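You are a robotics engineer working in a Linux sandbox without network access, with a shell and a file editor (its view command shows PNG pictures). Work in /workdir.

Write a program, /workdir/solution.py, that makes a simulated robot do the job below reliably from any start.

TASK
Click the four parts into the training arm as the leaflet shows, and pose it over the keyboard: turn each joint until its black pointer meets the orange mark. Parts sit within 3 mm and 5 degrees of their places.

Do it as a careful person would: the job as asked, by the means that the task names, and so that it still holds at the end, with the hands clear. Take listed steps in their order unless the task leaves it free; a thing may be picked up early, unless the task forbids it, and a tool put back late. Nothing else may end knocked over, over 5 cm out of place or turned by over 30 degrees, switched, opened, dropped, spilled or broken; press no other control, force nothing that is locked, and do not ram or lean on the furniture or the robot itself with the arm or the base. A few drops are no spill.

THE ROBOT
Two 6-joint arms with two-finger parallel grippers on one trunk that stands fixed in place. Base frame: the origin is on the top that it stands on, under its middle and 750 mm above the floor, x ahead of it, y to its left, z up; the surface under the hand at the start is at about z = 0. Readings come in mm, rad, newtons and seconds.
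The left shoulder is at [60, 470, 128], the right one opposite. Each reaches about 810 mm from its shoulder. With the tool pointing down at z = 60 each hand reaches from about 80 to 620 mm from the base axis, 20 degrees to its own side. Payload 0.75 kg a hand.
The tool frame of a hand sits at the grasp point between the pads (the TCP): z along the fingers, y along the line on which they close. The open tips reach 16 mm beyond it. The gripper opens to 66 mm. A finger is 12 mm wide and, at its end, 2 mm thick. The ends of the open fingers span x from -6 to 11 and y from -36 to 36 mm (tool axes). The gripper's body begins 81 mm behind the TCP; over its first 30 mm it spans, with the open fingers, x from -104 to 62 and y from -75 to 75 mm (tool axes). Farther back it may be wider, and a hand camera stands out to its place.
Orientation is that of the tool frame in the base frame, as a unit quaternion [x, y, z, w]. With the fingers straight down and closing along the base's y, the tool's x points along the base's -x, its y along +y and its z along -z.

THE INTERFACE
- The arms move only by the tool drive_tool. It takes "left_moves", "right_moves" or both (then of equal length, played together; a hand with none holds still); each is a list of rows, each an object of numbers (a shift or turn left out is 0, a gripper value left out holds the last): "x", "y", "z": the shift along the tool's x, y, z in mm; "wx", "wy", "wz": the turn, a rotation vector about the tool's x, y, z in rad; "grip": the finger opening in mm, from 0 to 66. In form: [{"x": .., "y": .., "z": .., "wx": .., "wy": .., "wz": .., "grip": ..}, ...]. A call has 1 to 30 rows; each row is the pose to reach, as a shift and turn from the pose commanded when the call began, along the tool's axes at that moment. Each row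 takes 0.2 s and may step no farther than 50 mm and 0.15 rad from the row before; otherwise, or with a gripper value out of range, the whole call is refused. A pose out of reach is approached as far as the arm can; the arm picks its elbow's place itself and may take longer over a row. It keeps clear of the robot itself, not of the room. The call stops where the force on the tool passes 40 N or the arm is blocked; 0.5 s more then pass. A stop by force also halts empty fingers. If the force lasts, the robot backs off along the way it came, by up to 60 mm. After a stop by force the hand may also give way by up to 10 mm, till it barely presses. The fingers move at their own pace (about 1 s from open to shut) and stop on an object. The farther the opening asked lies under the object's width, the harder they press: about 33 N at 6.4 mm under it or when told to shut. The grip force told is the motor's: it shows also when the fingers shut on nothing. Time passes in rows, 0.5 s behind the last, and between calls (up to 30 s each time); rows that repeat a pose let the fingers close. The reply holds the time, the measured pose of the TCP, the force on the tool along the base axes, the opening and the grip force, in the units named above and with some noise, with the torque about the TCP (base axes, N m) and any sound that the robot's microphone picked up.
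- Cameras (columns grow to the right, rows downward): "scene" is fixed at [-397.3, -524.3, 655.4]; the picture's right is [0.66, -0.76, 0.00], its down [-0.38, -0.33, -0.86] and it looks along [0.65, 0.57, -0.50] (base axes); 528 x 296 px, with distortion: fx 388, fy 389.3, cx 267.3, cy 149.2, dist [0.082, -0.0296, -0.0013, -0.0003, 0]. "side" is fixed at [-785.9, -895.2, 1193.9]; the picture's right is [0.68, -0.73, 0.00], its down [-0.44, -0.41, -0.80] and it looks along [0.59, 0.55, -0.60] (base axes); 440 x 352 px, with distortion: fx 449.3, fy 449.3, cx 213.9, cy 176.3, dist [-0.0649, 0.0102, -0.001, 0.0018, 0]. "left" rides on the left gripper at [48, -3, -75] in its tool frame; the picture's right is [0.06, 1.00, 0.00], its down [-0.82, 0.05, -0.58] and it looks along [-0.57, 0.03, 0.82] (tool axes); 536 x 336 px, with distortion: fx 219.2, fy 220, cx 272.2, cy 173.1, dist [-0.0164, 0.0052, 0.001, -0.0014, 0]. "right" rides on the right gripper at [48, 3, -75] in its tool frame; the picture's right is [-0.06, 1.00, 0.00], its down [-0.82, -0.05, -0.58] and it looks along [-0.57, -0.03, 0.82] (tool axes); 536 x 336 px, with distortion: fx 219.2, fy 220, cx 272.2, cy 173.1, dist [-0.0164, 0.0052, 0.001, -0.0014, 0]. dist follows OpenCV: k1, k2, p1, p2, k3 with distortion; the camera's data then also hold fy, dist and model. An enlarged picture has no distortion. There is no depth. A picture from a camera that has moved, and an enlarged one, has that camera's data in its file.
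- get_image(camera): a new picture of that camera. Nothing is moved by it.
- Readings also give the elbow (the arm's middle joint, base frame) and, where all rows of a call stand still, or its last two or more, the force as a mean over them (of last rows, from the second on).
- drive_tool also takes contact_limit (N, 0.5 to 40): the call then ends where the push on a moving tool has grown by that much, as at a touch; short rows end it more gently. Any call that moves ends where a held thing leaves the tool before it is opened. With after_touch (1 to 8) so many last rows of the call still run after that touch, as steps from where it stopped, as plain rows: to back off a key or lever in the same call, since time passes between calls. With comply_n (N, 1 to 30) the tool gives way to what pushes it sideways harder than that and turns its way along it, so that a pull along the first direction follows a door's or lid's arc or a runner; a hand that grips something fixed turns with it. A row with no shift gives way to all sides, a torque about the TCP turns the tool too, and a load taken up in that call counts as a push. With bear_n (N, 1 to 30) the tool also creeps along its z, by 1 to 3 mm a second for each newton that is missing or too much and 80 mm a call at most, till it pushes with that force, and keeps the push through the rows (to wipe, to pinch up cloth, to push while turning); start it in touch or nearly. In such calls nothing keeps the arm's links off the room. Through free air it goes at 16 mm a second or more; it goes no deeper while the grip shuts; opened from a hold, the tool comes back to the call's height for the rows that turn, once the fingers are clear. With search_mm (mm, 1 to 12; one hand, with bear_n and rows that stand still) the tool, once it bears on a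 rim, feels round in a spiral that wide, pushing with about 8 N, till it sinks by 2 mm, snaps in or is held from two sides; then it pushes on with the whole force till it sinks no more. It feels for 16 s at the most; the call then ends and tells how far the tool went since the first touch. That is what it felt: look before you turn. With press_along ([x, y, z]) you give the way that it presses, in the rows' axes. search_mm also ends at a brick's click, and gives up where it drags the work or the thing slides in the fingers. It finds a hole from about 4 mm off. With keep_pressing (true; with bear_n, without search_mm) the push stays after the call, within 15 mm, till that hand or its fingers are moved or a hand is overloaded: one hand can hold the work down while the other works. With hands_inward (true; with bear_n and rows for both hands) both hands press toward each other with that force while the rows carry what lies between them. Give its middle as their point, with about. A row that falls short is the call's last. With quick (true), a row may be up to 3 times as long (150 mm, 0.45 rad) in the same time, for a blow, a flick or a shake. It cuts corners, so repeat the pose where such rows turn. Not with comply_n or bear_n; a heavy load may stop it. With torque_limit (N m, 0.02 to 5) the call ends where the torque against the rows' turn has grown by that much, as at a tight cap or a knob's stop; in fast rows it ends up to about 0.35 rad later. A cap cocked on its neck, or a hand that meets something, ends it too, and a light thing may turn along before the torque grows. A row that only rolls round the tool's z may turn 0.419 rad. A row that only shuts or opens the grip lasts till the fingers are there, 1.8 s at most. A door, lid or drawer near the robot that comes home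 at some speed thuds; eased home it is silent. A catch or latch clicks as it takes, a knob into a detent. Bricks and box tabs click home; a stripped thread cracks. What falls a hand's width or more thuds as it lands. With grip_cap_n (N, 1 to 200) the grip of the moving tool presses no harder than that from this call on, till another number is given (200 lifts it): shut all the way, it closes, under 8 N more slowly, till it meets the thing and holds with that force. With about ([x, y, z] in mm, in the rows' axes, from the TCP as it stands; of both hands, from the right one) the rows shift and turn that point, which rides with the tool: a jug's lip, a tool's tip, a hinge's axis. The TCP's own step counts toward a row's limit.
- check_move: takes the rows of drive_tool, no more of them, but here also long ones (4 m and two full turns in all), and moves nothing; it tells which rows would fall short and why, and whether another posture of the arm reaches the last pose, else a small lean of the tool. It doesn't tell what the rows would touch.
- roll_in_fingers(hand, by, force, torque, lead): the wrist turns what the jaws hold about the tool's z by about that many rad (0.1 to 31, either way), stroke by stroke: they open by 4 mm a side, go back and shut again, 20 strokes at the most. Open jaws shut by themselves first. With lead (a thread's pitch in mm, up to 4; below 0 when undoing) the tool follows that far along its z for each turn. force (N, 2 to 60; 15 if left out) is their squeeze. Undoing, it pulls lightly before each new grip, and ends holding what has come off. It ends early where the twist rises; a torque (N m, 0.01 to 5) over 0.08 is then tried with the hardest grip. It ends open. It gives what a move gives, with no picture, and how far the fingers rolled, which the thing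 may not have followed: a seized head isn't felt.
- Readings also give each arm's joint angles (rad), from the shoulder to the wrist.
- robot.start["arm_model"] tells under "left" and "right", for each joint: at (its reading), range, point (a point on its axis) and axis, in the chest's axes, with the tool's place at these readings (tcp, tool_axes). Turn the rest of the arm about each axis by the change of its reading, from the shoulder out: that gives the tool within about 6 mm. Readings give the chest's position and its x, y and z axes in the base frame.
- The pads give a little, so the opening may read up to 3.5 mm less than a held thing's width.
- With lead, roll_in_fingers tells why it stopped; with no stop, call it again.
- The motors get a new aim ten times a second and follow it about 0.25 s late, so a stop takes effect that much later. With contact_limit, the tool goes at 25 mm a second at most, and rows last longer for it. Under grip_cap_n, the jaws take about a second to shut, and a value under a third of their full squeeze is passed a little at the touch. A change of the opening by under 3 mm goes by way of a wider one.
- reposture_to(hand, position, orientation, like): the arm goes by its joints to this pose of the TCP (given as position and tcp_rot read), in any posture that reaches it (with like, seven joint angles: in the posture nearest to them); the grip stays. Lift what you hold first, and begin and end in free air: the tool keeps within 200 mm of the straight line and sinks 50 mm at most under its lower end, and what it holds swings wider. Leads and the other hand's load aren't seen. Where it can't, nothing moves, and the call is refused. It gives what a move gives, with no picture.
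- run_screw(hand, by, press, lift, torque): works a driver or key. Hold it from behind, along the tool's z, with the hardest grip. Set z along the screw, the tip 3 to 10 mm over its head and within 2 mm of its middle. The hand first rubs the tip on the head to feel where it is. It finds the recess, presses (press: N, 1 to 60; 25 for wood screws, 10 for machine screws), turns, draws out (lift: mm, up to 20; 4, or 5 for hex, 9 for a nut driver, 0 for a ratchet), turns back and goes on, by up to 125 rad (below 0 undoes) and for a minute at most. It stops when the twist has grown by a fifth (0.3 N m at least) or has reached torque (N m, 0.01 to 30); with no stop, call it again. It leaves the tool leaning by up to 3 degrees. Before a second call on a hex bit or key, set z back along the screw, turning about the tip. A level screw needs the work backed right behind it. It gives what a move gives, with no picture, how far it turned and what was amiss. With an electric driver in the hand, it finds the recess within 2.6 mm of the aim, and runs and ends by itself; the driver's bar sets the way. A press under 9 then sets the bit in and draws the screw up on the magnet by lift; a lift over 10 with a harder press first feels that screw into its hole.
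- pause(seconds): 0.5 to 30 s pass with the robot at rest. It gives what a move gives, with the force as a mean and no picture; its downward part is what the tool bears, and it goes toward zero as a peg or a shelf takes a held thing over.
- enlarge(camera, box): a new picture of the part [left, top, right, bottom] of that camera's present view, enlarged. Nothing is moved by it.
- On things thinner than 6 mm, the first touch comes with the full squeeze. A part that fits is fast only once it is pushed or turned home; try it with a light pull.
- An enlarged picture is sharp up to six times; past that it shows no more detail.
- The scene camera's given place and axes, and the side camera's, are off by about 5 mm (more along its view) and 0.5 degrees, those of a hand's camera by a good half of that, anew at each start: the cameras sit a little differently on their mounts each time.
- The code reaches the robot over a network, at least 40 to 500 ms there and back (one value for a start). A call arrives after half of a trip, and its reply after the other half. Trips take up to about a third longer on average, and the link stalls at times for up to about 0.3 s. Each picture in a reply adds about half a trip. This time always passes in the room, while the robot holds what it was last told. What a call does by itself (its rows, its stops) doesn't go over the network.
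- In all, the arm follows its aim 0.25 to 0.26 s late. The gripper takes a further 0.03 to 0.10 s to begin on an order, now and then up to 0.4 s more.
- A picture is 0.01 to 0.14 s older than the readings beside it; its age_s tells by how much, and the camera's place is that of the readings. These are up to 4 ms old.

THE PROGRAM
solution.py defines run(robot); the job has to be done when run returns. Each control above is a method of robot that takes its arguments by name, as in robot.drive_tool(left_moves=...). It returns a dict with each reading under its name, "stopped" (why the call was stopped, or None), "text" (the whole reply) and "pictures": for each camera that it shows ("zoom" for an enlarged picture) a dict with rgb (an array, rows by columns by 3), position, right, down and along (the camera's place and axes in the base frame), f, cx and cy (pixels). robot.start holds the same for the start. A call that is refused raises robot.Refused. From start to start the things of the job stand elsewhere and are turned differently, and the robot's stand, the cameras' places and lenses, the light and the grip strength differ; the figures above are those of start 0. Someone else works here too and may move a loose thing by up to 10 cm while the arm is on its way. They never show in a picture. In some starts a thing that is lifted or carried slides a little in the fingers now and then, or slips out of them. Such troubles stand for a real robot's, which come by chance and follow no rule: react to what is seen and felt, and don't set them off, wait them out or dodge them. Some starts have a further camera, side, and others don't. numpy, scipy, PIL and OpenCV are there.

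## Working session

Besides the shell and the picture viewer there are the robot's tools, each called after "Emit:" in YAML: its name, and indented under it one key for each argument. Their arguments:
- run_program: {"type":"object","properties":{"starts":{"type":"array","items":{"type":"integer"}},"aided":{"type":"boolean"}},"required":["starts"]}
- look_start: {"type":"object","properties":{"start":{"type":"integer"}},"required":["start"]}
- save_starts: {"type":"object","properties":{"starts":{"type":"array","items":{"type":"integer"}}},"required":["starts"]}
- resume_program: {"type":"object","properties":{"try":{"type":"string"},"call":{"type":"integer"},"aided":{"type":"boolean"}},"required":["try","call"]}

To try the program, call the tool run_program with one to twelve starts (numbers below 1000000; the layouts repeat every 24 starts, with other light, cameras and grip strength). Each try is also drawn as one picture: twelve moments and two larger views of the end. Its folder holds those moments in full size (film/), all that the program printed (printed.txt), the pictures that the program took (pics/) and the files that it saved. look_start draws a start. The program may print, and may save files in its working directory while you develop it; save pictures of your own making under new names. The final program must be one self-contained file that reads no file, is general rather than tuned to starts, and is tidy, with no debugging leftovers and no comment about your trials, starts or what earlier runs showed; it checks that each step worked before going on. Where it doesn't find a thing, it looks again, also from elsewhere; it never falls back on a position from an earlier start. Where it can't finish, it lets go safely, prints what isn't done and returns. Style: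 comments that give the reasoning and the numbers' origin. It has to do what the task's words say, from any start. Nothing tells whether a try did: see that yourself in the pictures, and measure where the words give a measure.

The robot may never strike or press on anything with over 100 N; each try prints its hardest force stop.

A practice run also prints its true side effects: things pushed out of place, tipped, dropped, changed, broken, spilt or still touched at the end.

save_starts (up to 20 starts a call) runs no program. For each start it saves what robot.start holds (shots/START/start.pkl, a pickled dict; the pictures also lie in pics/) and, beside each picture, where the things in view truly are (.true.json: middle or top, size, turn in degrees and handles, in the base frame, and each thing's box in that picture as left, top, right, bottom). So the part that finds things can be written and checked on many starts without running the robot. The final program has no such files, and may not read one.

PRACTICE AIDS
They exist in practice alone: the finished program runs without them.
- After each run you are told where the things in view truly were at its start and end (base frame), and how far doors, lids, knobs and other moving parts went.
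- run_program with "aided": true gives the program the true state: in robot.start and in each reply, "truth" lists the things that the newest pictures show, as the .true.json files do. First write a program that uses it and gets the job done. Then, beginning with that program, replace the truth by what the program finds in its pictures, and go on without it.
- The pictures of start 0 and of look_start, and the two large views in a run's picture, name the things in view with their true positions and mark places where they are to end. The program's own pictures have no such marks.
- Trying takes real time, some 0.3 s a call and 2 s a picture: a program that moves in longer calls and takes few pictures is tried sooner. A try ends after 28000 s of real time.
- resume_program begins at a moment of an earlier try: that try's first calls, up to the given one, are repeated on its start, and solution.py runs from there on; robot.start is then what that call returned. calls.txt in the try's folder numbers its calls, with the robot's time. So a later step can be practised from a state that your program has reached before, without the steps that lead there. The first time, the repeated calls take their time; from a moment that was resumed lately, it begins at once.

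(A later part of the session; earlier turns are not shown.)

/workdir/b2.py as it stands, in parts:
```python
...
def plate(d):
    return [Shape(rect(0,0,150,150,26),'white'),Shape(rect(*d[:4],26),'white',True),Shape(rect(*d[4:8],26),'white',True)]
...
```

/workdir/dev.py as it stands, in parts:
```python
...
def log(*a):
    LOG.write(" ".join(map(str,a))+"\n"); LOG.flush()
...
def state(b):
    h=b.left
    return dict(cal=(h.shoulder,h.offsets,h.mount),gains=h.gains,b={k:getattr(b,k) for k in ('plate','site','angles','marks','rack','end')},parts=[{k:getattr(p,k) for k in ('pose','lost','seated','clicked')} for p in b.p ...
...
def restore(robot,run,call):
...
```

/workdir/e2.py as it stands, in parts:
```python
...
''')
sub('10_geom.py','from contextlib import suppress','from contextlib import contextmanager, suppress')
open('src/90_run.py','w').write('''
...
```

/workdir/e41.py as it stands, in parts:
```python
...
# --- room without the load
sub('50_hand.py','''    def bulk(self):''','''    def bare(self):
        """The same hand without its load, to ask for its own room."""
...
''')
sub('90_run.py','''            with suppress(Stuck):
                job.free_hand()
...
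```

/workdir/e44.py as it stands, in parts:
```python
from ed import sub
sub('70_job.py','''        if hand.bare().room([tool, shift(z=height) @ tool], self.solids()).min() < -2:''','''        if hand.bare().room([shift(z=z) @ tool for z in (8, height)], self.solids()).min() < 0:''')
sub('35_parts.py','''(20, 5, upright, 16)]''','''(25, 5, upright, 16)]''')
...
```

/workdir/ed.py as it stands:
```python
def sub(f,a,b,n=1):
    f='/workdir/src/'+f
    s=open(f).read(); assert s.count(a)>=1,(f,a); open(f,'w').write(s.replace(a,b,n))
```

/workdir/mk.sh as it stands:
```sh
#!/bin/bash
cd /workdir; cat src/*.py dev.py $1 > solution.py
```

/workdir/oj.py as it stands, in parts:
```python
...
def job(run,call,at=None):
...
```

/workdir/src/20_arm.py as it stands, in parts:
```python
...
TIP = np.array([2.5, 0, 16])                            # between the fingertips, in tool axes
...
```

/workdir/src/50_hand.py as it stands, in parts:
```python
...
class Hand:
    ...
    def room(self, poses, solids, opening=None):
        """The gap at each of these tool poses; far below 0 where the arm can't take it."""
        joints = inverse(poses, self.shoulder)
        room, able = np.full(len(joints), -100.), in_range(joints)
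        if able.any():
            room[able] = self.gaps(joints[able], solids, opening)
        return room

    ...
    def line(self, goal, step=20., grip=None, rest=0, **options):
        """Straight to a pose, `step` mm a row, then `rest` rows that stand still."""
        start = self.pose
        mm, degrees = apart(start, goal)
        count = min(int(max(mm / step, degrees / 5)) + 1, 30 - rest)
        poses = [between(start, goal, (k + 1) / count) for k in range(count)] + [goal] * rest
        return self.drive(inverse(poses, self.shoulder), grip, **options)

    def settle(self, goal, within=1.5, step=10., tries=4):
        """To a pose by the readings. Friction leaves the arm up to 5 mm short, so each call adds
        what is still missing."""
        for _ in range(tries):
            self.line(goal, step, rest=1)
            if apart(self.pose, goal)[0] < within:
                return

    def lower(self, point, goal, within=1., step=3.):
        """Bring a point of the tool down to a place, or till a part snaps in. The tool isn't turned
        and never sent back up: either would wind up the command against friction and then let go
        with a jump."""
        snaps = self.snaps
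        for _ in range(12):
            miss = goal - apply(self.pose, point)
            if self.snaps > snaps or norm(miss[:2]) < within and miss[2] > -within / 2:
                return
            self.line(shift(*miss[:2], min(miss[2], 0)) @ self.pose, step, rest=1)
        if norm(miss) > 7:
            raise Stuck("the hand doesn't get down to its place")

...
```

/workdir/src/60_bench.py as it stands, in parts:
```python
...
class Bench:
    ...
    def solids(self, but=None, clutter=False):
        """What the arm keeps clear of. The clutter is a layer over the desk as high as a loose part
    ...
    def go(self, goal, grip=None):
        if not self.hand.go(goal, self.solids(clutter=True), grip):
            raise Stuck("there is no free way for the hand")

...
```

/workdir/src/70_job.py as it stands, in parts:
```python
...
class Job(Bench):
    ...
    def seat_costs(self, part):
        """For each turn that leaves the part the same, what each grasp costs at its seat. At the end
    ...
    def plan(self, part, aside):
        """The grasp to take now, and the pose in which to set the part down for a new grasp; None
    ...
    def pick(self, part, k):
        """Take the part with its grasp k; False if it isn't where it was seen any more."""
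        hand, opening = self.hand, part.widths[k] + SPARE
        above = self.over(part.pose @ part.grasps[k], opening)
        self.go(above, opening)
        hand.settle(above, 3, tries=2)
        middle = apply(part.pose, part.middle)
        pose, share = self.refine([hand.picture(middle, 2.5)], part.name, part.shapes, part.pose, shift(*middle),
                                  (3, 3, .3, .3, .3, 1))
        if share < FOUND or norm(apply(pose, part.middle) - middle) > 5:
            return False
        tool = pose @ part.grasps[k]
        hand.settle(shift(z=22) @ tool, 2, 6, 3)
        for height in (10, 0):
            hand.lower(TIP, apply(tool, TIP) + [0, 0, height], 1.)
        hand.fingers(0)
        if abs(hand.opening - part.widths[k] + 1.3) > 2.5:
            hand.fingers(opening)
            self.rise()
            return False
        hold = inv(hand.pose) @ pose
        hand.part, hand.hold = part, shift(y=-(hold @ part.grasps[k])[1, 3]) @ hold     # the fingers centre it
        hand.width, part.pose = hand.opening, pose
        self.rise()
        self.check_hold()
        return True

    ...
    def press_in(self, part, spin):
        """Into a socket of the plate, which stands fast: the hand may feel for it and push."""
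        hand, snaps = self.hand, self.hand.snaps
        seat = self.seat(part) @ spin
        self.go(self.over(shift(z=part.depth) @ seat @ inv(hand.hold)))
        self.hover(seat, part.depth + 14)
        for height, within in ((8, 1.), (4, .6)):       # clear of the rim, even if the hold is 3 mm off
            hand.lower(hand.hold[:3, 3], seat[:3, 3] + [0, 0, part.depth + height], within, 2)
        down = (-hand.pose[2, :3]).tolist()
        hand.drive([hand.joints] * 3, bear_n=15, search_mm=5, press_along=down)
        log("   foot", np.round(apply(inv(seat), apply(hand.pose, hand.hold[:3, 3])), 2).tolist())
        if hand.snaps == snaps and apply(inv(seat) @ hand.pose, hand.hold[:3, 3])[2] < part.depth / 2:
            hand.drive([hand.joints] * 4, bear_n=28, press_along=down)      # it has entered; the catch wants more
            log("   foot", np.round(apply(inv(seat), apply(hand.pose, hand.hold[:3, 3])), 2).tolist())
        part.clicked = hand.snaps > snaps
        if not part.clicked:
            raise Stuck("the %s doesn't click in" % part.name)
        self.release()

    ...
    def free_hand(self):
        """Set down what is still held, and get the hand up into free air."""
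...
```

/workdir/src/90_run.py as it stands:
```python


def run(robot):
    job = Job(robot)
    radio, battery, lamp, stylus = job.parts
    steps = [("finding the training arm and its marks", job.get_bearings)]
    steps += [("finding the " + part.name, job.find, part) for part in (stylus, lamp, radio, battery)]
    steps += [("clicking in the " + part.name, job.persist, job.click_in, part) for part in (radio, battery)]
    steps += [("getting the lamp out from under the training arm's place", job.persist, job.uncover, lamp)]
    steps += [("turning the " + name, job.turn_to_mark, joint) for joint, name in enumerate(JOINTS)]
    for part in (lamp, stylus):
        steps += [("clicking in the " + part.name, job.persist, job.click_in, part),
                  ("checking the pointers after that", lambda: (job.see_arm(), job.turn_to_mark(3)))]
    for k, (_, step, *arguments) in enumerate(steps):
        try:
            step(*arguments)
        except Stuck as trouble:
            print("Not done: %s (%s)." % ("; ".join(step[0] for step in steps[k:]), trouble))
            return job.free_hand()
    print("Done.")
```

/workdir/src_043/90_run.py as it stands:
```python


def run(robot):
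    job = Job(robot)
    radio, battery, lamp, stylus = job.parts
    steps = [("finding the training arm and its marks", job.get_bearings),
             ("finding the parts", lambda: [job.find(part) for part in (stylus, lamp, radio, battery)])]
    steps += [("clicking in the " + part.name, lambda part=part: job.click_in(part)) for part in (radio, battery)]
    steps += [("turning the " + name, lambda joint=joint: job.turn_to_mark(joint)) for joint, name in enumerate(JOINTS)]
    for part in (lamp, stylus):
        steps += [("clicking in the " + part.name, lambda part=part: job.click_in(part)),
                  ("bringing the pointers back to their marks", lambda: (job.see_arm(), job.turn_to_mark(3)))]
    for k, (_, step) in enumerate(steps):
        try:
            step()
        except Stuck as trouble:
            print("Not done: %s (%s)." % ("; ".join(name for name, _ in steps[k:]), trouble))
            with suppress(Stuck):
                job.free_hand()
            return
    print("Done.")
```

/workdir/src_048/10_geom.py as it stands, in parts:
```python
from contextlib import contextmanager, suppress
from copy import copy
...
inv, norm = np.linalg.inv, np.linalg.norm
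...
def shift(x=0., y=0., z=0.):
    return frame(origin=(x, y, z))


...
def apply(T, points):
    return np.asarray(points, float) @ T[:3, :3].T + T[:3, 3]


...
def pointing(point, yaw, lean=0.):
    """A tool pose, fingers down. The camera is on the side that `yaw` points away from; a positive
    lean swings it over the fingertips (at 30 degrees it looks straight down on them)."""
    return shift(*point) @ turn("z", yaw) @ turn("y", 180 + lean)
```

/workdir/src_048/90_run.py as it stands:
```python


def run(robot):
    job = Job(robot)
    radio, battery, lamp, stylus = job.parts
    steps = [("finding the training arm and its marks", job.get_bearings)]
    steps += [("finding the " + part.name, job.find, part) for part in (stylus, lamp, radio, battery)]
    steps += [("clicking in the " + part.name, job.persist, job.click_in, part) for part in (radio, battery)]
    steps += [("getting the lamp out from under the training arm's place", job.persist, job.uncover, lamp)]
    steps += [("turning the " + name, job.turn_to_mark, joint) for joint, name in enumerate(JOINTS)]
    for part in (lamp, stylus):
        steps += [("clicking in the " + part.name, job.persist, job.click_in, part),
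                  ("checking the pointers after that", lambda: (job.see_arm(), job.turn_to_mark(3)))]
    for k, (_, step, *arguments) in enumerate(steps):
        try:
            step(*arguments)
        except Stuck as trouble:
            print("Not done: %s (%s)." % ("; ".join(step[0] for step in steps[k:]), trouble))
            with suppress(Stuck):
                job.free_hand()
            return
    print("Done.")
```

```bash
cd /workdir && cat > x5.py <<'EOF'
def lower2(self, point, goal, within=1., step=3., slack=1.):
    floor=None
    for _ in range(12):
        miss = goal - apply(self.pose, point)
        if norm(miss[:2]) < within and miss[2] > -within / 2: return
        if floor is None and miss[2] > -within/2: floor = max(miss[2],0)+slack
        dz = min(miss[2],0) if floor is None or miss[2]<floor else miss[2]-floor
        self.line(shift(*miss[:2], dz) @ self.pose, step, rest=1)
def _run(robot):
    b=restore(robot.r,'051_start2004',83); h=b.hand; rng=np.random.default_rng(1)
    for k in range(9):
        spot=[(388,10,90),(297,50,150),(120,120,110),(465,283,150),(340,390,90),(112,-49,90),(388,10,90),(297,50,150),(465,283,150)][k]
        yaw=rng.uniform(-180,180); 
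        for t in range(40):
            tool=pointing(spot,rng.uniform(-180,180),rng.choice([0,0,15]))
            if h.room([tool,shift(z=40)@tool],b.solids(),30).min()>10: break
        for name,f in (('old',_lower),('new',lower2),('new0',lambda *a:lower2(*a,slack=0.))):
            b.go(shift(*rng.uniform(-30,30,2),90)@tool,30); b.go(shift(z=40)@tool); h.settle(shift(z=40)@tool,3,tries=2)
            h.settle(shift(z=22)@tool,2,6,3); out=[]
            for height,w in ((10,1.),(4,.6),(0,.4)):
                c=NCALL[0]; goal=apply(tool,TIP)+[0,0,height]; f(h,TIP,goal,w,2.); m=goal-apply(h.pose,TIP)
                out.append('%2d calls xy %.1f z %4.1f'%(NCALL[0]-c,norm(m[:2]),m[2]))
            log('%-16s %-5s'%(spot,name),' | '.join(out))
EOF
./mk.sh x5.py
```

```text
(no output)
```

Emit:
resume_program:
  try: "051_start2004"
  call: 83

```text
start 2004: the program crashed; ended at 279 s after 19 calls; force stops 0; side effects: none; picture: runs/053_start2004/film.png
truly, at the start (base frame, mm): battery pack middle [112.0, -49.0, 18.0], turned -81.0 degrees; radio receiver middle [388.0, 10.0, 25.0], turned 36.0 degrees; signal lamp middle [371.0, 241.0, 16.0], turned -49.0 degrees; stylus middle [330.0, 55.0, 63.0], turned 0.0 degrees; usb stick middle [372.0, -192.0, 154.0], turned -177.0 degrees; training arm shoulder middle [192.0, 210.0, 196.0], turned to 0.0 degrees (shut -30.0, open 75.0); training arm elbow middle [192.0, 274.0, 166.0], turned to 45.0 degrees (shut -75.0, open 45.0); left mouse button middle [322.0, -44.0, 23.0], slid to -0.0 (shut 0.0, open 1.0); scroll wheel middle [325.0, -59.0, 22.0], turned to -0.0 degrees (shut 0.0, open 360.0); disc tray middle [451.0, -214.0, 262.0], slid to 0.0 (shut 0.0, open 130.0); right mouse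 button middle [318.0, -73.0, 23.0], slid to -0.0 (shut 0.0, open 1.0); training arm wrist middle [192.0, 348.0, 145.0], turned to -45.0 degrees (shut -75.0, open 75.0); mouse middle [295.0, -55.0, 18.0], turned -98.0 degrees; keypad enter key middle [479.0, 2.0, 21.0], slid to -0.0 (shut 0.0, open 4.0); keypad point key middle [469.0, 21.0, 20.0], slid to -0.0 (shut 0.0, open 4.0); keypad three key middle [488.0, 21.0, 22.0], slid to -0.0 (shut 0.0, open 4.0)
truly, at the end (base frame, mm): battery pack middle [112.0, -49.0, 18.0], turned -81.0 degrees; radio receiver middle [388.0, 10.0, 25.0], turned 36.0 degrees; signal lamp middle [371.0, 241.0, 16.0], turned -49.0 degrees; stylus middle [330.0, 55.0, 63.0], turned 0.0 degrees; left mouse button middle [322.0, -44.0, 23.0], slid to -0.0 (shut 0.0, open 1.0); keypad enter key middle [479.0, 2.0, 21.0], slid to -0.0 (shut 0.0, open 4.0); right mouse button middle [318.0, -73.0, 23.0], slid to -0.0 (shut 0.0, open 1.0); keypad three key middle [488.0, 21.0, 22.0], slid to -0.0 (shut 0.0, open 4.0); keypad two key middle [488.0, 40.0, 22.0], slid to -0.0 (shut 0.0, open 4.0); right arrow key middle [468.0, 82.0, 20.0], slid to -0.0 (shut 0.0, open 4.0); keypad one key middle [487.0, 59.0, 22.0], slid to -0.0 (shut 0.0, open 4.0); mouse middle [295.0, -55.0, 18.0], turned -98.0 degrees; keypad six key middle [507.0, 21.0, 23.0], slid to -0.0 (shut 0.0, open 4.0); down arrow key middle [467.0, 102.0, 20.0], slid to -0.0 (shut 0.0, open 4.0); keypad five key middle [507.0, 41.0, 23.0], slid to -0.0 (shut 0.0, open 4.0); keypad four key middle [506.0, 60.0, 23.0], slid to -0.0 (shut 0.0, open 4.0)
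truly, parts that move: training arm shoulder turns from -30 (shut) to 75 (open) degrees: 0 at the start, 0 to 0 on the way, 0 at the end; training arm elbow turns from -75 (shut) to 45 (open) degrees: 45 at the start, 45 to 45 on the way, 45 at the end; left mouse button slides from 0 (shut) to 1 (open) mm: -0 at the start, -0 to -0 on the way, -0 at the end; scroll wheel turns from 0 (shut) to 360 (open) degrees: -0 at the start, -0 to -0 on the way, -0 at the end; disc tray slides from 0 (shut) to 130 (open) mm: 0 at the start, 0 to 0 on the way, 0 at the end; right mouse button slides from 0 (shut) to 1 (open) mm: -0 at the start, -0 to -0 on the way, -0 at the end; training arm wrist turns from -75 (shut) to 75 (open) degrees: -45 at the start, -45 to -45 on the way, -45 at the end; keypad enter key slides from 0 (shut) to 4 (open) mm: -0 at the start, -0 to -0 on the way, -0 at the end
Traceback (most recent call last):
  File "solution.py", line 1814, in run
    try: _run(Spy(robot))
         ~~~~^^^^^^^^^^^^
  File "solution.py", line 1854, in _run
    c=NCALL[0]; goal=apply(tool,TIP)+[0,0,height]; f(h,TIP,goal,w,2.); m=goal-apply(h.pose,TIP)
                                                   ~^^^^^^^^^^^^^^^^^
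  File "solution.py", line 813, in lower
    raise Stuck("the hand doesn't get down to its place")
<run_path>.Stuck: the hand doesn't get down to its place
```

```bash
cd /workdir && cut -c1-200 runs/053_start2004/log.txt
```

```text
real 18 s 
```

```bash
cd /workdir && python3 - <<'EOF'
s=open('x5.py').read()
s=s.replace("f(h,TIP,goal,w,2.); m=","\n                try: f(h,TIP,goal,w,2.)\n                except Stuck: pass\n                m=").replace("height]; \n","height]\n").replace("('old',_lower)","('old',_l)")
open('x5.py','w').write(s)
EOF
./mk.sh x5.py; tail -9 x5.py
```

```text
            b.go(shift(*rng.uniform(-30,30,2),90)@tool,30); b.go(shift(z=40)@tool); h.settle(shift(z=40)@tool,3,tries=2)
            h.settle(shift(z=22)@tool,2,6,3); out=[]
            for height,w in ((10,1.),(4,.6),(0,.4)):
                c=NCALL[0]; goal=apply(tool,TIP)+[0,0,height]
                try: f(h,TIP,goal,w,2.)
                except Stuck: pass
                m=goal-apply(h.pose,TIP)
                out.append('%2d calls xy %.1f z %4.1f'%(NCALL[0]-c,norm(m[:2]),m[2]))
            log('%-16s %-5s'%(spot,name),' | '.join(out))
```

Emit:
resume_program:
  try: "051_start2004"
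  call: 83

```text
start 2004: the program crashed; ended at 695 s after 276 calls; force stops 0; side effects: none; picture: runs/054_start2004/film.png
truly, at the start (base frame, mm): battery pack middle [112.0, -49.0, 18.0], turned -81.0 degrees; radio receiver middle [388.0, 10.0, 25.0], turned 36.0 degrees; signal lamp middle [371.0, 241.0, 16.0], turned -49.0 degrees; stylus middle [330.0, 55.0, 63.0], turned 0.0 degrees; usb stick middle [372.0, -192.0, 154.0], turned -177.0 degrees; training arm shoulder middle [192.0, 210.0, 196.0], turned to 0.0 degrees (shut -30.0, open 75.0); training arm elbow middle [192.0, 274.0, 166.0], turned to 45.0 degrees (shut -75.0, open 45.0); left mouse button middle [322.0, -44.0, 23.0], slid to -0.0 (shut 0.0, open 1.0); scroll wheel middle [325.0, -59.0, 22.0], turned to -0.0 degrees (shut 0.0, open 360.0); disc tray middle [451.0, -214.0, 262.0], slid to 0.0 (shut 0.0, open 130.0); right mouse button middle [318.0, -73.0, 23.0], slid to -0.0 (shut 0.0, open 1.0); training arm wrist middle [192.0, 348.0, 145.0], turned to -45.0 degrees (shut -75.0, open 75.0); mouse middle [295.0, -55.0, 18.0], turned -98.0 degrees; keypad enter key middle [479.0, 2.0, 21.0], slid to -0.0 (shut 0.0, open 4.0); keypad point key middle [469.0, 21.0, 20.0], slid to -0.0 (shut 0.0, open 4.0); keypad three key middle [488.0, 21.0, 22.0], slid to -0.0 (shut 0.0, open 4.0)
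truly, at the end (base frame, mm): battery pack middle [112.0, -49.0, 18.0], turned -81.0 degrees; signal lamp middle [371.0, 241.0, 16.0], turned -49.0 degrees; stylus middle [330.0, 55.0, 63.0], turned 0.0 degrees; arm kit rack middle [230.0, 55.0, 40.0], turned 0.0 degrees; mouse middle [295.0, -55.0, 18.0], turned -98.0 degrees; right mouse button middle [318.0, -73.0, 23.0], slid to -0.0 (shut 0.0, open 1.0); left mouse button middle [322.0, -44.0, 23.0], slid to -0.0 (shut 0.0, open 1.0); training arm leaflet middle [265.0, -285.0, 115.0], turned -90.0 degrees; training arm turret middle [192.0, 210.0, 68.0], turned to 90.0 degrees (shut -45.0, open 135.0); training arm middle [170.0, 210.0, 13.0], turned -90.0 degrees; training arm shoulder middle [192.0, 210.0, 196.0], turned to 0.0 degrees (shut -30.0, open 75.0); usb stick middle [372.0, -192.0, 154.0], turned -177.0 degrees; usb stick middle [278.0, -421.0, 8.0], turned -114.0 degrees; usb stick middle [330.0, -441.0, 8.0], turned -22.0 degrees; disc tray middle [451.0, -214.0, 262.0], slid to 0.0 (shut 0.0, open 130.0); blank disc middle [275.0, -550.0, 10.0], turned -90.0 degrees
truly, parts that move: training arm shoulder turns from -30 (shut) to 75 (open) degrees: 0 at the start, 0 to 0 on the way, 0 at the end; training arm elbow turns from -75 (shut) to 45 (open) degrees: 45 at the start, 45 to 45 on the way, 45 at the end; left mouse button slides from 0 (shut) to 1 (open) mm: -0 at the start, -0 to -0 on the way, -0 at the end; scroll wheel turns from 0 (shut) to 360 (open) degrees: -0 at the start, -0 to -0 on the way, -0 at the end; disc tray slides from 0 (shut) to 130 (open) mm: 0 at the start, 0 to 0 on the way, 0 at the end; right mouse button slides from 0 (shut) to 1 (open) mm: -0 at the start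, -0 to -0 on the way, -0 at the end; training arm wrist turns from -75 (shut) to 75 (open) degrees: -45 at the start, -45 to -45 on the way, -45 at the end; keypad enter key slides from 0 (shut) to 4 (open) mm: -0 at the start, -0 to -0 on the way, -0 at the end
Traceback (most recent call last):
  File "solution.py", line 1814, in run
    try: _run(Spy(robot))
         ~~~~^^^^^^^^^^^^
  File "solution.py", line 1851, in _run
    b.go(shift(*rng.uniform(-30,30,2),90)@tool,30); b.go(shift(z=40)@tool); h.settle(shift(z=40)@tool,3,tries=2)
    ~~~~^^^^^^^^^^^^^^^^^^^^^^^^^^^^^^^^^^^^^^^^^^
  File "solution.py", line 893, in go
    raise Stuck("there is no free way for the hand")
<run_path>.Stuck: there is no free way for the hand
```

```bash
cd /workdir && sed 's/ F\[[^]]*\]//g' runs/054_start2004/log.txt | cut -c1-330
```

```text
   ~~ c106 lower [-0.5, 0.1, -0.8] [-0.5, -0.2, -0.2] [-0.5, -0.3, 0.0] [-0.4, -0.4, 0.2] [0.1, -0.9, 2.3] [0.2, -0.9, 2.4] [0.9, -1.3, 2.2] [-0.9, 0.5, -1.0] [-1.4, 1.1, -1.1] [-0.2, -0.2, 3.5] q [-0.89, 0.65, 1.09, -0.18, 1.21, -2.43]
(388, 10, 90)    old    4 calls xy 0.6 z  4.0 |  3 calls xy 0.5 z  3.2 |  9 calls xy 0.2 z  3.5
(388, 10, 90)    new    2 calls xy 1.0 z  6.2 |  3 calls xy 0.4 z  0.3 |  3 calls xy 0.1 z  1.8
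   !! c122 short 20 mm 1.6 deg; q0 [-0.93, 0.6, 0.91, -0.16, 1.45, -2.51] goal [-0.9, 0.62, 1.0, -0.16, 1.32, -2.46] now [-0.91, 0.6, 0.97, -0.16, 1.33, -2.48] 
(388, 10, 90)    new0   1 calls xy 0.8 z  0.4 |  1 calls xy 0.5 z -0.1 |  5 calls xy 0.4 z  0.5
(297, 50, 150)   old    2 calls xy 0.3 z -0.2 |  1 calls xy 0.1 z  0.1 |  1 calls xy 0.4 z  0.0
(297, 50, 150)   new    3 calls xy 0.7 z  2.5 | 12 calls xy 0.9 z  2.6 |  3 calls xy 0.3 z  1.4
(297, 50, 150)   new0  10 calls xy 0.2 z  3.3 | 12 calls xy 0.6 z  5.1 |  1 calls xy 0.1 z  1.2
(120, 120, 110)  old    1 calls xy 0.9 z  0.3 |  3 calls xy 0.2 z  2.1 |  4 calls xy 0.4 z  0.9
(120, 120, 110)  new    2 calls xy 0.9 z  0.5 |  6 calls xy 0.6 z  0.2 |  3 calls xy 0.2 z  1.8
(120, 120, 110)  new0   1 calls xy 0.8 z -0.2 | 11 calls xy 0.5 z  2.7 | 12 calls xy 0.7 z  1.9
(465, 283, 150)  old    5 calls xy 0.3 z -0.5 |  3 calls xy 0.6 z  0.9 |  7 calls xy 0.2 z  1.2
(465, 283, 150)  new    1 calls xy 0.4 z -0.2 |  1 calls xy 0.6 z  0.1 |  2 calls xy 0.0 z  0.1
(465, 283, 150)  new0   3 calls xy 1.0 z  2.4 |  3 calls xy 0.4 z -0.2 |  2 calls xy 0.3 z  0.9
(340, 390, 90)   old    1 calls xy 0.5 z  1.4 |  6 calls xy 0.1 z  3.1 |  5 calls xy 0.2 z  1.7
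(340, 390, 90)   new    2 calls xy 1.0 z  1.7 |  2 calls xy 0.2 z  0.1 |  3 calls xy 0.1 z  0.2
(340, 390, 90)   new0   2 calls xy 0.9 z  1.3 |  1 calls xy 0.3 z -0.2 |  8 calls xy 0.1 z  1.2
(112, -49, 90)   old    3 calls xy 0.4 z  2.4 |  8 calls xy 0.5 z  3.6 |  8 calls xy 0.3 z  5.1
real 222 s 
```

```bash
cd /workdir && cat > e45.py <<'EOF'
from ed import sub
sub('50_hand.py','''        """Bring a point of the tool down to a place, or till a part snaps in. The tool isn't turned
        and never sent back up: either would wind up the command against friction and then let go
        with a jump."""''','''        """Bring a point of the tool down to a place, or till a part snaps in. The tool isn't turned,
        nor sent back up for less than 2.5 mm: either winds up the command against friction, which
        then lets go with a jump of about that size."""''')
sub('50_hand.py','''shift(*miss[:2], min(miss[2], 0)) @ self.pose, step, rest=1)
        if norm(miss) > 7:''','''shift(*miss[:2], miss[2] - np.clip(miss[2], 0, 2.5)) @ self.pose, step, rest=1)
        if norm(miss[:2]) > 5 or miss[2] < -7:''')
sub('70_job.py','''        for height in (10, 0):
            hand.lower(TIP, apply(tool, TIP) + [0, 0, height], 1.)
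''','''        for height, within in ((10, 2.), (0, 1.3)):
            hand.lower(TIP, apply(tool, TIP) + [0, 0, height], within)
''')
sub('70_job.py','''((8, 1.), (4, .6)):       # clear''','''((9, 1.3), (4, .8)):      # clear''')
EOF
python3 e45.py; cat > q4.py <<'EOF'
from oj import *
for run,call in (('051_start2000',None),('051_start2004',83),('051_start2001',None)):
    if call is None: call=min(int(re.findall(r'state(\d+)',f)[0]) for f in glob.glob('runs/%s/state*.pkl'%run))
    b=job(run,call)
    for p in b.parts[:2]:
        c=b.seat_costs(p).min(axis=0); n=len(c)//144
        print(run,p.name,[ '%.1f(%d)'%(c[i*144:(i+1)*144].min(),np.isfinite(c[i*144:(i+1)*144]).sum()) for i in range(n)],b.plan(p,False)[0],b.plan(p,False)[1] is None)
        if p is b.parts[0]: p.seated=True
EOF
python3 q4.py
```

```text
051_start2000 radio receiver ['1.5(18)', 'inf(0)', '1.2(12)'] 364 True
051_start2000 battery pack ['1.7(18)', 'inf(0)', 'inf(0)', 'inf(0)'] 73 False
051_start2004 radio receiver ['1.5(24)', 'inf(0)', '1.2(14)'] 366 True
051_start2004 battery pack ['1.7(18)', 'inf(0)', 'inf(0)', 'inf(0)'] 67 True
051_start2001 radio receiver ['1.3(28)', 'inf(0)', '1.2(16)'] 73 True
051_start2001 battery pack ['1.7(16)', 'inf(0)', 'inf(0)', 'inf(0)'] 67 True
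```

```bash
cd /workdir && for r in runs/0[345]*; do grep -H -A1 "stopped.*held thing left" $r/log.txt 2>/dev/null | grep -v "\*\*" | grep STUCK | sed 's/runs.//; s/.log.txt-/ /; s/STUCK.*stopped in//; s/(left hand).*//; s/\[0. 0. 0.\].*t0.0)//' ; done | cut -c1-120; grep -l "slipped out" runs/*/log.txt
```

```text
035_start0/log.txt:press_in(radio,  c139-144 t393  row 1 
035_start0/log.txt:click_in(radio) c126-144 t393  row 1 
035_start0/log.txt: row 1 
040_start8/log.txt:put([346.  310.2   0. ] y30.0 t0.0) c147-148 t373  row 9 
043_start5/log.txt:pick(radio, 67) c89-100 t306  row 13 
043_start8/log.txt:pick(battery, 65) c152-164 t414  row 11 
045_start21/log.txt:press_in(battery,  c137-138 t346  row 11 
048_start18/log.txt:put([342.9 388.1   0. ] y120.0 t0.0) c130-131 t336  row 9 
048_start22/log.txt:press_in(battery,  c134-137 t373  row 15 
051_start12/log.txt:pick(battery, 65) c121-137 t364  row 11 
051_start2000/log.txt:press_in(battery,  c156-158 t413  row 11 
```

```bash
cd /workdir && cat > e46.py <<'EOF'
from ed import sub
sub('10_geom.py','''from contextlib import''','''"""Clicks the four parts into the training arm and poses it over the keyboard.

The order is the leaflet's: radio receiver and battery pack into the plate; turret, shoulder, elbow
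and wrist to their marks; then signal lamp and stylus into the end piece.

The left hand does the work and its camera the seeing. Its readings are off by up to 25 mm and a
socket leaves 0.5 mm a side, so it is first calibrated on the training arm's plate. Things are then
found by laying the outlines of simple models on the edges in its pictures. A part counts as in once
it has been heard to snap and is seen in its seat, a joint once its angle is seen to be the mark's.
Whatever has slipped, fallen or been moved is looked for anew, and the step is taken up from there.
"""

from contextlib import''')
sub('90_run.py','''        try:
            step(*arguments)
        except Stuck as trouble:
            print("Not done: %s (%s)." % ("; ".join(step[0] for step in steps[k:]), trouble))
            return job.free_hand()
''','''        for last_go in (False, True):
            try:
                step(*arguments)
                break
            except (Stuck, robot.Refused) as trouble:
                job.free_hand()
                if last_go:
                    return print("Not done: %s (%s)." % ("; ".join(step[0] for step in steps[k:]), trouble))
''')
EOF
python3 e46.py; ./mk.sh
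```

```text
(no output)
```

Emit:
run_program:
  starts: [2005,2006,2007,2008,2009,2010,2011,2012,2013,2014]
  aided: true

```text
start 2005: the simulator could not run this start; take another

start 2006: the simulator could not run this start; take another

start 2007: the program ran to its end; ended at 1007 s after 441 calls; force stops 0; side effects: none; picture: runs/055_start2007/film.png
truly, at the start (base frame, mm): battery pack middle [113.0, -106.0, 18.0], turned -2.0 degrees; radio receiver middle [205.0, 52.0, 25.0], turned 166.0 degrees; signal lamp middle [373.0, 150.0, 16.0], turned 106.0 degrees; stylus middle [344.0, -1.0, 63.0], turned -1.0 degrees; usb stick middle [372.0, -242.0, 154.0], turned -177.0 degrees; left mouse button middle [322.0, -94.0, 23.0], slid to -0.0 (shut 0.0, open 1.0); scroll wheel middle [325.0, -109.0, 22.0], turned to -0.0 degrees (shut 0.0, open 360.0); right mouse button middle [318.0, -123.0, 23.0], slid to -0.0 (shut 0.0, open 1.0); disc tray middle [451.0, -264.0, 262.0], slid to 0.0 (shut 0.0, open 130.0); space key middle [462.0, 240.0, 20.0], slid to -0.0 (shut 0.0, open 4.0); mouse middle [295.0, -105.0, 18.0], turned -98.0 degrees; training arm elbow middle [192.0, 224.0, 166.0], turned to 45.0 degrees (shut -75.0, open 45.0); left alt key middle [461.0, 306.0, 20.0], slid to -0.0 (shut 0.0, open 4.0); letter v key middle [481.0, 261.0, 22.0], slid to -0.0 (shut 0.0, open 4.0); letter b key middle [481.0, 242.0, 22.0], slid to -0.0 (shut 0.0, open 4.0); letter c key middle [480.0, 281.0, 22.0], slid to -0.0 (shut 0.0, open 4.0)
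truly, at the end (base frame, mm): battery pack middle [120.0, 196.0, 32.0], turned 90.0 degrees; radio receiver middle [120.0, 118.0, 39.0], turned 89.0 degrees; signal lamp middle [465.0, 234.0, 146.0], turned -165.0 degrees; stylus middle [492.0, 241.0, 123.0], turned 99.0 degrees; training arm elbow middle [385.0, 212.0, 139.0], turned to -44.7 degrees (shut -75.0, open 45.0); training arm shoulder middle [273.0, 182.0, 147.0], turned to 60.6 degrees (shut -30.0, open 75.0); training arm wrist middle [464.0, 233.0, 130.0], turned to -14.9 degrees (shut -75.0, open 75.0); training arm leaflet middle [270.0, -336.0, 115.0], turned -89.0 degrees; eject button middle [388.0, -272.0, 255.0], slid to -0.0 (shut 0.0, open 1.0); training arm turret middle [192.0, 160.0, 68.0], turned to 15.1 degrees (shut -45.0, open 135.0); left alt key middle [461.0, 306.0, 20.0], slid to -0.0 (shut 0.0, open 4.0); left system key middle [460.0, 330.0, 20.0], slid to -0.0 (shut 0.0, open 4.0); disc tray middle [451.0, -264.0, 262.0], slid to 0.0 (shut 0.0, open 130.0); space key middle [462.0, 240.0, 20.0], slid to -0.0 (shut 0.0, open 4.0); left control key middle [460.0, 356.0, 20.0], slid to -0.0 (shut 0.0, open 4.0); letter x key middle [480.0, 300.0, 22.0], slid to -0.0 (shut 0.0, open 4.0)
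truly, parts that move: left mouse button slides from 0 (shut) to 1 (open) mm: -0 at the start, -0 to -0 on the way, -0 at the end; scroll wheel turns from 0 (shut) to 360 (open) degrees: -0 at the start, -0 to -0 on the way, -0 at the end; right mouse button slides from 0 (shut) to 1 (open) mm: -0 at the start, -0 to -0 on the way, -0 at the end; disc tray slides from 0 (shut) to 130 (open) mm: 0 at the start, 0 to 0 on the way, 0 at the end; space key slides from 0 (shut) to 4 (open) mm: -0 at the start, -0 to -0 on the way, -0 at the end; training arm elbow turns from -75 (shut) to 45 (open) degrees: 45 at the start, -44.9 to 45 on the way, -44.7 at the end; left alt key slides from 0 (shut) to 4 (open) mm: -0 at the start, -0 to -0 on the way, -0 at the end; letter v key slides from 0 (shut) to 4 (open) mm: -0 at the start, -0 to -0 on the way, -0 at the end

start 2008: the simulator could not run this start; take another

start 2009: the program ran to its end; ended at 851 s after 426 calls; force stops 0; side effects: none; picture: runs/055_start2009/film.png
truly, at the start (base frame, mm): battery pack middle [41.0, 96.0, 18.0], turned 20.0 degrees; radio receiver middle [331.0, 199.0, 25.0], turned 22.0 degrees; signal lamp middle [354.0, 132.0, 16.0], turned 154.0 degrees; stylus middle [330.0, 55.0, 63.0], turned 0.0 degrees; twenty-four volt fan middle [425.0, -480.0, 13.0], turned -71.0 degrees; twenty-four volt fan rotor middle [425.0, -480.0, 11.0], turned to -0.0 degrees (shut 0.0, open 360.0); training arm wrist middle [192.0, 348.0, 145.0], turned to -45.0 degrees (shut -75.0, open 75.0); usb stick middle [330.0, -441.0, 8.0], turned -22.0 degrees; training arm elbow middle [192.0, 274.0, 166.0], turned to 45.0 degrees (shut -75.0, open 45.0);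 usb stick middle [278.0, -420.0, 8.0], turned -114.0 degrees; twelve volt fan middle [398.0, -610.0, 13.0], turned -94.0 degrees; twelve volt fan rotor middle [398.0, -610.0, 11.0], turned to -0.0 degrees (shut 0.0, open 360.0); marker pen middle [505.0, -395.0, 9.0], turned 14.0 degrees; training arm shoulder middle [192.0, 210.0, 196.0], turned to 0.0 degrees (shut -30.0, open 75.0); blank disc middle [275.0, -550.0, 10.0], turned -90.0 degrees; twenty-four volt fan plug middle [529.0, -421.0, 5.0], turned -71.0 degrees
truly, at the end (base frame, mm): battery pack middle [120.0, 246.0, 32.0], turned 91.0 degrees; radio receiver middle [120.0, 168.0, 39.0], turned -90.0 degrees; signal lamp middle [465.0, 283.0, 144.0], turned 105.0 degrees; stylus middle [492.0, 290.0, 121.0], turned -173.0 degrees; training arm elbow middle [385.0, 262.0, 138.0], turned to -44.5 degrees (shut -75.0, open 45.0); twenty-four volt fan middle [425.0, -480.0, 13.0], turned -71.0 degrees; twenty-four volt fan rotor middle [425.0, -480.0, 11.0], turned to -0.0 degrees (shut 0.0, open 360.0); training arm shoulder middle [273.0, 232.0, 147.0], turned to 60.8 degrees (shut -30.0, open 75.0); usb stick middle [330.0, -441.0, 8.0], turned -22.0 degrees; training arm wrist middle [464.0, 283.0, 129.0], turned to -14.9 degrees (shut -75.0, open 75.0); usb stick middle [278.0, -420.0, 8.0], turned -114.0 degrees; twelve volt fan middle [398.0, -610.0, 13.0], turned -94.0 degrees; twelve volt fan rotor middle [398.0, -610.0, 11.0], turned to -0.0 degrees (shut 0.0, open 360.0); marker pen middle [505.0, -395.0, 9.0], turned 14.0 degrees; blank disc middle [275.0, -550.0, 10.0], turned -90.0 degrees; twenty-four volt fan lead middle [533.0, -466.0, 3.0]
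truly, parts that move: twenty-four volt fan rotor turns from 0 (shut) to 360 (open) degrees: -0 at the start, -0 to -0 on the way, -0 at the end; training arm wrist turns from -75 (shut) to 75 (open) degrees: -45 at the start, -45.3 to -14.9 on the way, -14.9 at the end; training arm elbow turns from -75 (shut) to 45 (open) degrees: 45 at the start, -45.2 to 45 on the way, -44.5 at the end; twelve volt fan rotor turns from 0 (shut) to 360 (open) degrees: -0 at the start, -0 to -0 on the way, -0 at the end; training arm shoulder turns from -30 (shut) to 75 (open) degrees: 0 at the start, -0.1 to 60.8 on the way, 60.8 at the end; training arm turret turns from -45 (shut) to 135 (open) degrees: 90 at the start, 14.8 to 90 on the way, 15.1 at the end; left arrow key slides from 0 (shut) to 4 (open) mm: -0 at the start, -0 to -0 on the way, -0 at the end; right control key slides from 0 (shut) to 4 (open) mm: -0 at the start, -0 to -0 on the way, -0 at the end

start 2010: the program ran to its end; ended at 943 s after 447 calls; force stops 0; side effects: none; picture: runs/055_start2010/film.png
truly, at the start (base frame, mm): battery pack middle [193.0, -55.0, 18.0], turned -13.0 degrees; radio receiver middle [304.0, 138.0, 25.0], turned -110.0 degrees; signal lamp middle [375.0, 115.0, 16.0], turned -177.0 degrees; stylus middle [296.0, 51.0, 63.0], turned 2.0 degrees; training arm shoulder middle [192.0, 210.0, 196.0], turned to 0.0 degrees (shut -30.0, open 75.0); left mouse button middle [322.0, -44.0, 23.0], slid to -0.0 (shut 0.0, open 1.0); training arm elbow middle [192.0, 274.0, 166.0], turned to 45.0 degrees (shut -75.0, open 45.0); scroll wheel middle [325.0, -59.0, 22.0], turned to -0.0 degrees (shut 0.0, open 360.0); right mouse button middle [318.0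, -73.0, 23.0], slid to -0.0 (shut 0.0, open 1.0); usb stick middle [372.0, -192.0, 154.0], turned -177.0 degrees; mouse middle [295.0, -55.0, 18.0], turned -98.0 degrees; training arm wrist middle [192.0, 348.0, 145.0], turned to -45.0 degrees (shut -75.0, open 75.0); computer power button middle [387.0, -197.0, 317.0], slid to -0.0 (shut 0.0, open 1.0); arm kit rack middle [196.0, 46.0, 40.0], turned 2.0 degrees; disc tray middle [451.0, -214.0, 262.0], slid to 0.0 (shut 0.0, open 130.0); keypad point key middle [469.0, 21.0, 20.0], slid to -0.0 (shut 0.0, open 4.0)
truly, at the end (base frame, mm): battery pack middle [120.0, 246.0, 33.0], turned -90.0 degrees; radio receiver middle [120.0, 168.0, 39.0], turned 89.0 degrees; signal lamp middle [465.0, 283.0, 142.0], turned 15.0 degrees; stylus middle [492.0, 290.0, 119.0], turned -150.0 degrees; training arm wrist middle [464.0, 283.0, 126.0], turned to -15.0 degrees (shut -75.0, open 75.0); training arm elbow middle [385.0, 262.0, 137.0], turned to -44.2 degrees (shut -75.0, open 45.0); training arm shoulder middle [273.0, 232.0, 147.0], turned to 61.0 degrees (shut -30.0, open 75.0); training arm leaflet middle [260.0, -277.0, 115.0], turned -87.0 degrees; left alt key middle [461.0, 356.0, 20.0], slid to -0.0 (shut 0.0, open 4.0); letter x key middle [480.0, 350.0, 22.0], slid to -0.0 (shut 0.0, open 4.0); letter c key middle [481.0, 331.0, 22.0], slid to -0.0 (shut 0.0, open 4.0); letter z key middle [480.0, 369.0, 22.0], slid to -0.0 (shut 0.0, open 4.0); left system key middle [460.0, 380.0, 20.0], slid to -0.0 (shut 0.0, open 4.0); letter d key middle [499.0, 340.0, 23.0], slid to -0.0 (shut 0.0, open 4.0); letter s key middle [499.0, 360.0, 23.0], slid to -0.0 (shut 0.0, open 4.0); letter v key middle [481.0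, 311.0, 22.0], slid to -0.0 (shut 0.0, open 4.0)
truly, parts that move: training arm shoulder turns from -30 (shut) to 75 (open) degrees: 0 at the start, 0 to 61 on the way, 61 at the end; left mouse button slides from 0 (shut) to 1 (open) mm: -0 at the start, -0 to -0 on the way, -0 at the end; training arm elbow turns from -75 (shut) to 45 (open) degrees: 45 at the start, -44.8 to 45 on the way, -44.2 at the end; scroll wheel turns from 0 (shut) to 360 (open) degrees: -0 at the start, -0 to -0 on the way, -0 at the end; right mouse button slides from 0 (shut) to 1 (open) mm: -0 at the start, -0 to -0 on the way, -0 at the end; training arm wrist turns from -75 (shut) to 75 (open) degrees: -45 at the start, -45.3 to -14.8 on the way, -15 at the end; computer power button slides from 0 (shut) to 1 (open) mm: -0 at the start, -0 to -0 on the way, -0 at the end; disc tray slides from 0 (shut) to 130 (open) mm: 0 at the start, 0 to 0 on the way, 0 at the end

start 2011: the simulator could not run this start; take another

start 2012: the simulator could not run this start; take another

start 2013: the program ran to its end; ended at 1048 s after 519 calls; force stops 0; side effects: none; picture: runs/055_start2013/film.png
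truly, at the start (base frame, mm): battery pack middle [195.0, -35.0, 18.0], turned -91.0 degrees; radio receiver middle [222.0, 52.0, 32.0], turned 12.0 degrees; signal lamp middle [272.0, 4.0, 10.0], turned 5.0 degrees; stylus middle [328.0, 74.0, 63.0], turned 12.0 degrees; usb stick middle [372.0, -192.0, 154.0], turned -177.0 degrees; training arm shoulder middle [192.0, 210.0, 196.0], turned to 0.0 degrees (shut -30.0, open 75.0); computer power button middle [387.0, -197.0, 317.0], slid to -0.0 (shut 0.0, open 1.0); disc tray middle [451.0, -214.0, 262.0], slid to 0.0 (shut 0.0, open 130.0); training arm elbow middle [192.0, 274.0, 166.0], turned to 45.0 degrees (shut -75.0, open 45.0); right mouse button middle [318.0, -73.0, 23.0], slid to -0.0 (shut 0.0, open 1.0); scroll wheel middle [325.0, -59.0, 22.0], turned to -0.0 degrees (shut 0.0, open 360.0); left mouse button middle [322.0, -44.0, 23.0], slid to -0.0 (shut 0.0, open 1.0); training arm wrist middle [192.0, 348.0, 145.0], turned to -45.0 degrees (shut -75.0, open 75.0); mouse middle [295.0, -55.0, 18.0], turned -98.0 degrees; training arm turret middle [192.0, 210.0, 68.0], turned to 90.0 degrees (shut -45.0, open 135.0); computer middle [588.0, -184.0, 173.0], turned -87.0 degrees
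truly, at the end (base frame, mm): battery pack middle [120.0, 246.0, 32.0], turned -90.0 degrees; radio receiver middle [120.0, 168.0, 39.0], turned 90.0 degrees; signal lamp middle [465.0, 283.0, 146.0], turned -75.0 degrees; stylus middle [492.0, 290.0, 123.0], turned 114.0 degrees; training arm elbow middle [385.0, 262.0, 140.0], turned to -44.6 degrees (shut -75.0, open 45.0); training arm leaflet middle [265.0, -285.0, 115.0], turned -90.0 degrees; training arm wrist middle [464.0, 283.0, 130.0], turned to -15.0 degrees (shut -75.0, open 75.0); training arm shoulder middle [273.0, 232.0, 147.0], turned to 60.4 degrees (shut -30.0, open 75.0); computer power button middle [387.0, -197.0, 317.0], slid to -0.0 (shut 0.0, open 1.0); usb stick middle [278.0, -420.0, 8.0], turned -114.0 degrees; usb stick middle [330.0, -441.0, 8.0], turned -22.0 degrees; blank disc middle [275.0, -550.0, 10.0], turned -90.0 degrees; disc tray middle [451.0, -214.0, 262.0], slid to 0.0 (shut 0.0, open 130.0); disc holder middle [275.0, -550.0, 10.0], turned -90.0 degrees; left system key middle [460.0, 380.0, 20.0], slid to -0.0 (shut 0.0, open 4.0); left alt key middle [461.0, 356.0, 20.0], slid to -0.0 (shut 0.0, open 4.0)
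truly, parts that move: training arm shoulder turns from -30 (shut) to 75 (open) degrees: 0 at the start, 0 to 60.4 on the way, 60.4 at the end; computer power button slides from 0 (shut) to 1 (open) mm: -0 at the start, -0 to -0 on the way, -0 at the end; disc tray slides from 0 (shut) to 130 (open) mm: 0 at the start, 0 to 0 on the way, 0 at the end; training arm elbow turns from -75 (shut) to 45 (open) degrees: 45 at the start, -44.7 to 45 on the way, -44.6 at the end; right mouse button slides from 0 (shut) to 1 (open) mm: -0 at the start, -0 to -0 on the way, -0 at the end; scroll wheel turns from 0 (shut) to 360 (open) degrees: -0 at the start, -0 to -0 on the way, -0 at the end; left mouse button slides from 0 (shut) to 1 (open) mm: -0 at the start, -0 to -0 on the way, -0 at the end; training arm wrist turns from -75 (shut) to 75 (open) degrees: -45 at the start, -45.2 to -15 on the way, -15 at the end

start 2014: the program ran to its end; ended at 947 s after 430 calls; force stops 0; side effects: none; picture: runs/055_start2014/film.png
truly, at the start (base frame, mm): battery pack middle [146.0, -7.0, 18.0], turned -103.0 degrees; radio receiver middle [288.0, 229.0, 25.0], turned 5.0 degrees; signal lamp middle [270.0, 60.0, 16.0], turned 17.0 degrees; stylus middle [330.0, 105.0, 63.0], turned 0.0 degrees; twenty-four volt fan middle [425.0, -430.0, 13.0], turned -71.0 degrees; twenty-four volt fan rotor middle [425.0, -430.0, 11.0], turned to -0.0 degrees (shut 0.0, open 360.0); twelve volt fan middle [398.0, -560.0, 13.0], turned -94.0 degrees; twelve volt fan rotor middle [398.0, -560.0, 11.0], turned to -0.0 degrees (shut 0.0, open 360.0); usb stick middle [330.0, -391.0, 8.0], turned -22.0 degrees; blank disc middle [275.0, -500.0, 10.0], turned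 -90.0 degrees; disc holder middle [275.0, -500.0, 10.0], turned -90.0 degrees; training arm wrist middle [192.0, 399.0, 132.0], turned to -37.5 degrees (shut -75.0, open 75.0); twelve volt fan plug middle [517.0, -546.0, 5.0], turned -94.0 degrees; usb stick middle [278.0, -370.0, 8.0], turned -114.0 degrees; training arm elbow middle [192.0, 326.0, 163.0], turned to 45.0 degrees (shut -75.0, open 45.0); twenty-four volt fan lead middle [533.0, -416.0, 3.0]
truly, at the end (base frame, mm): battery pack middle [120.0, 296.0, 32.0], turned 89.0 degrees; radio receiver middle [120.0, 218.0, 39.0], turned -90.0 degrees; signal lamp middle [465.0, 332.0, 145.0], turned 14.0 degrees; stylus middle [492.0, 339.0, 122.0], turned 99.0 degrees; training arm wrist middle [464.0, 332.0, 130.0], turned to -14.8 degrees (shut -75.0, open 75.0); training arm elbow middle [385.0, 311.0, 139.0], turned to -44.5 degrees (shut -75.0, open 45.0); twenty-four volt fan middle [425.0, -430.0, 13.0], turned -71.0 degrees; twenty-four volt fan rotor middle [425.0, -430.0, 11.0], turned to -0.0 degrees (shut 0.0, open 360.0); twelve volt fan middle [398.0, -560.0, 13.0], turned -94.0 degrees; twelve volt fan rotor middle [398.0, -560.0, 11.0], turned to -0.0 degrees (shut 0.0, open 360.0); usb stick middle [330.0, -391.0, 8.0], turned -22.0 degrees; blank disc middle [275.0, -500.0, 10.0], turned -90.0 degrees; disc holder middle [275.0, -500.0, 10.0], turned -90.0 degrees; twelve volt fan plug middle [517.0, -546.0, 5.0], turned -94.0 degrees; usb stick middle [278.0, -370.0, 8.0], turned -114.0 degrees; twenty-four volt fan lead middle [533.0, -416.0, 3.0]
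truly, parts that move: twenty-four volt fan rotor turns from 0 (shut) to 360 (open) degrees: -0 at the start, -0 to -0 on the way, -0 at the end; twelve volt fan rotor turns from 0 (shut) to 360 (open) degrees: -0 at the start, -0 to -0 on the way, -0 at the end; training arm wrist turns from -75 (shut) to 75 (open) degrees: -37.5 at the start, -44.5 to -14.8 on the way, -14.8 at the end; training arm elbow turns from -75 (shut) to 45 (open) degrees: 45 at the start, -44.9 to 45 on the way, -44.5 at the end; training arm shoulder turns from -30 (shut) to 75 (open) degrees: 2.5 at the start, 1 to 60.6 on the way, 60.6 at the end; training arm turret turns from -45 (shut) to 135 (open) degrees: 90.2 at the start, 14.2 to 90.2 on the way, 15 at the end; left mouse button slides from 0 (shut) to 1 (open) mm: -0 at the start, -0 to -0 on the way, -0 at the end; down arrow key slides from 0 (shut) to 4 (open) mm: -0 at the start, -0 to -0 on the way, -0 at the end
```

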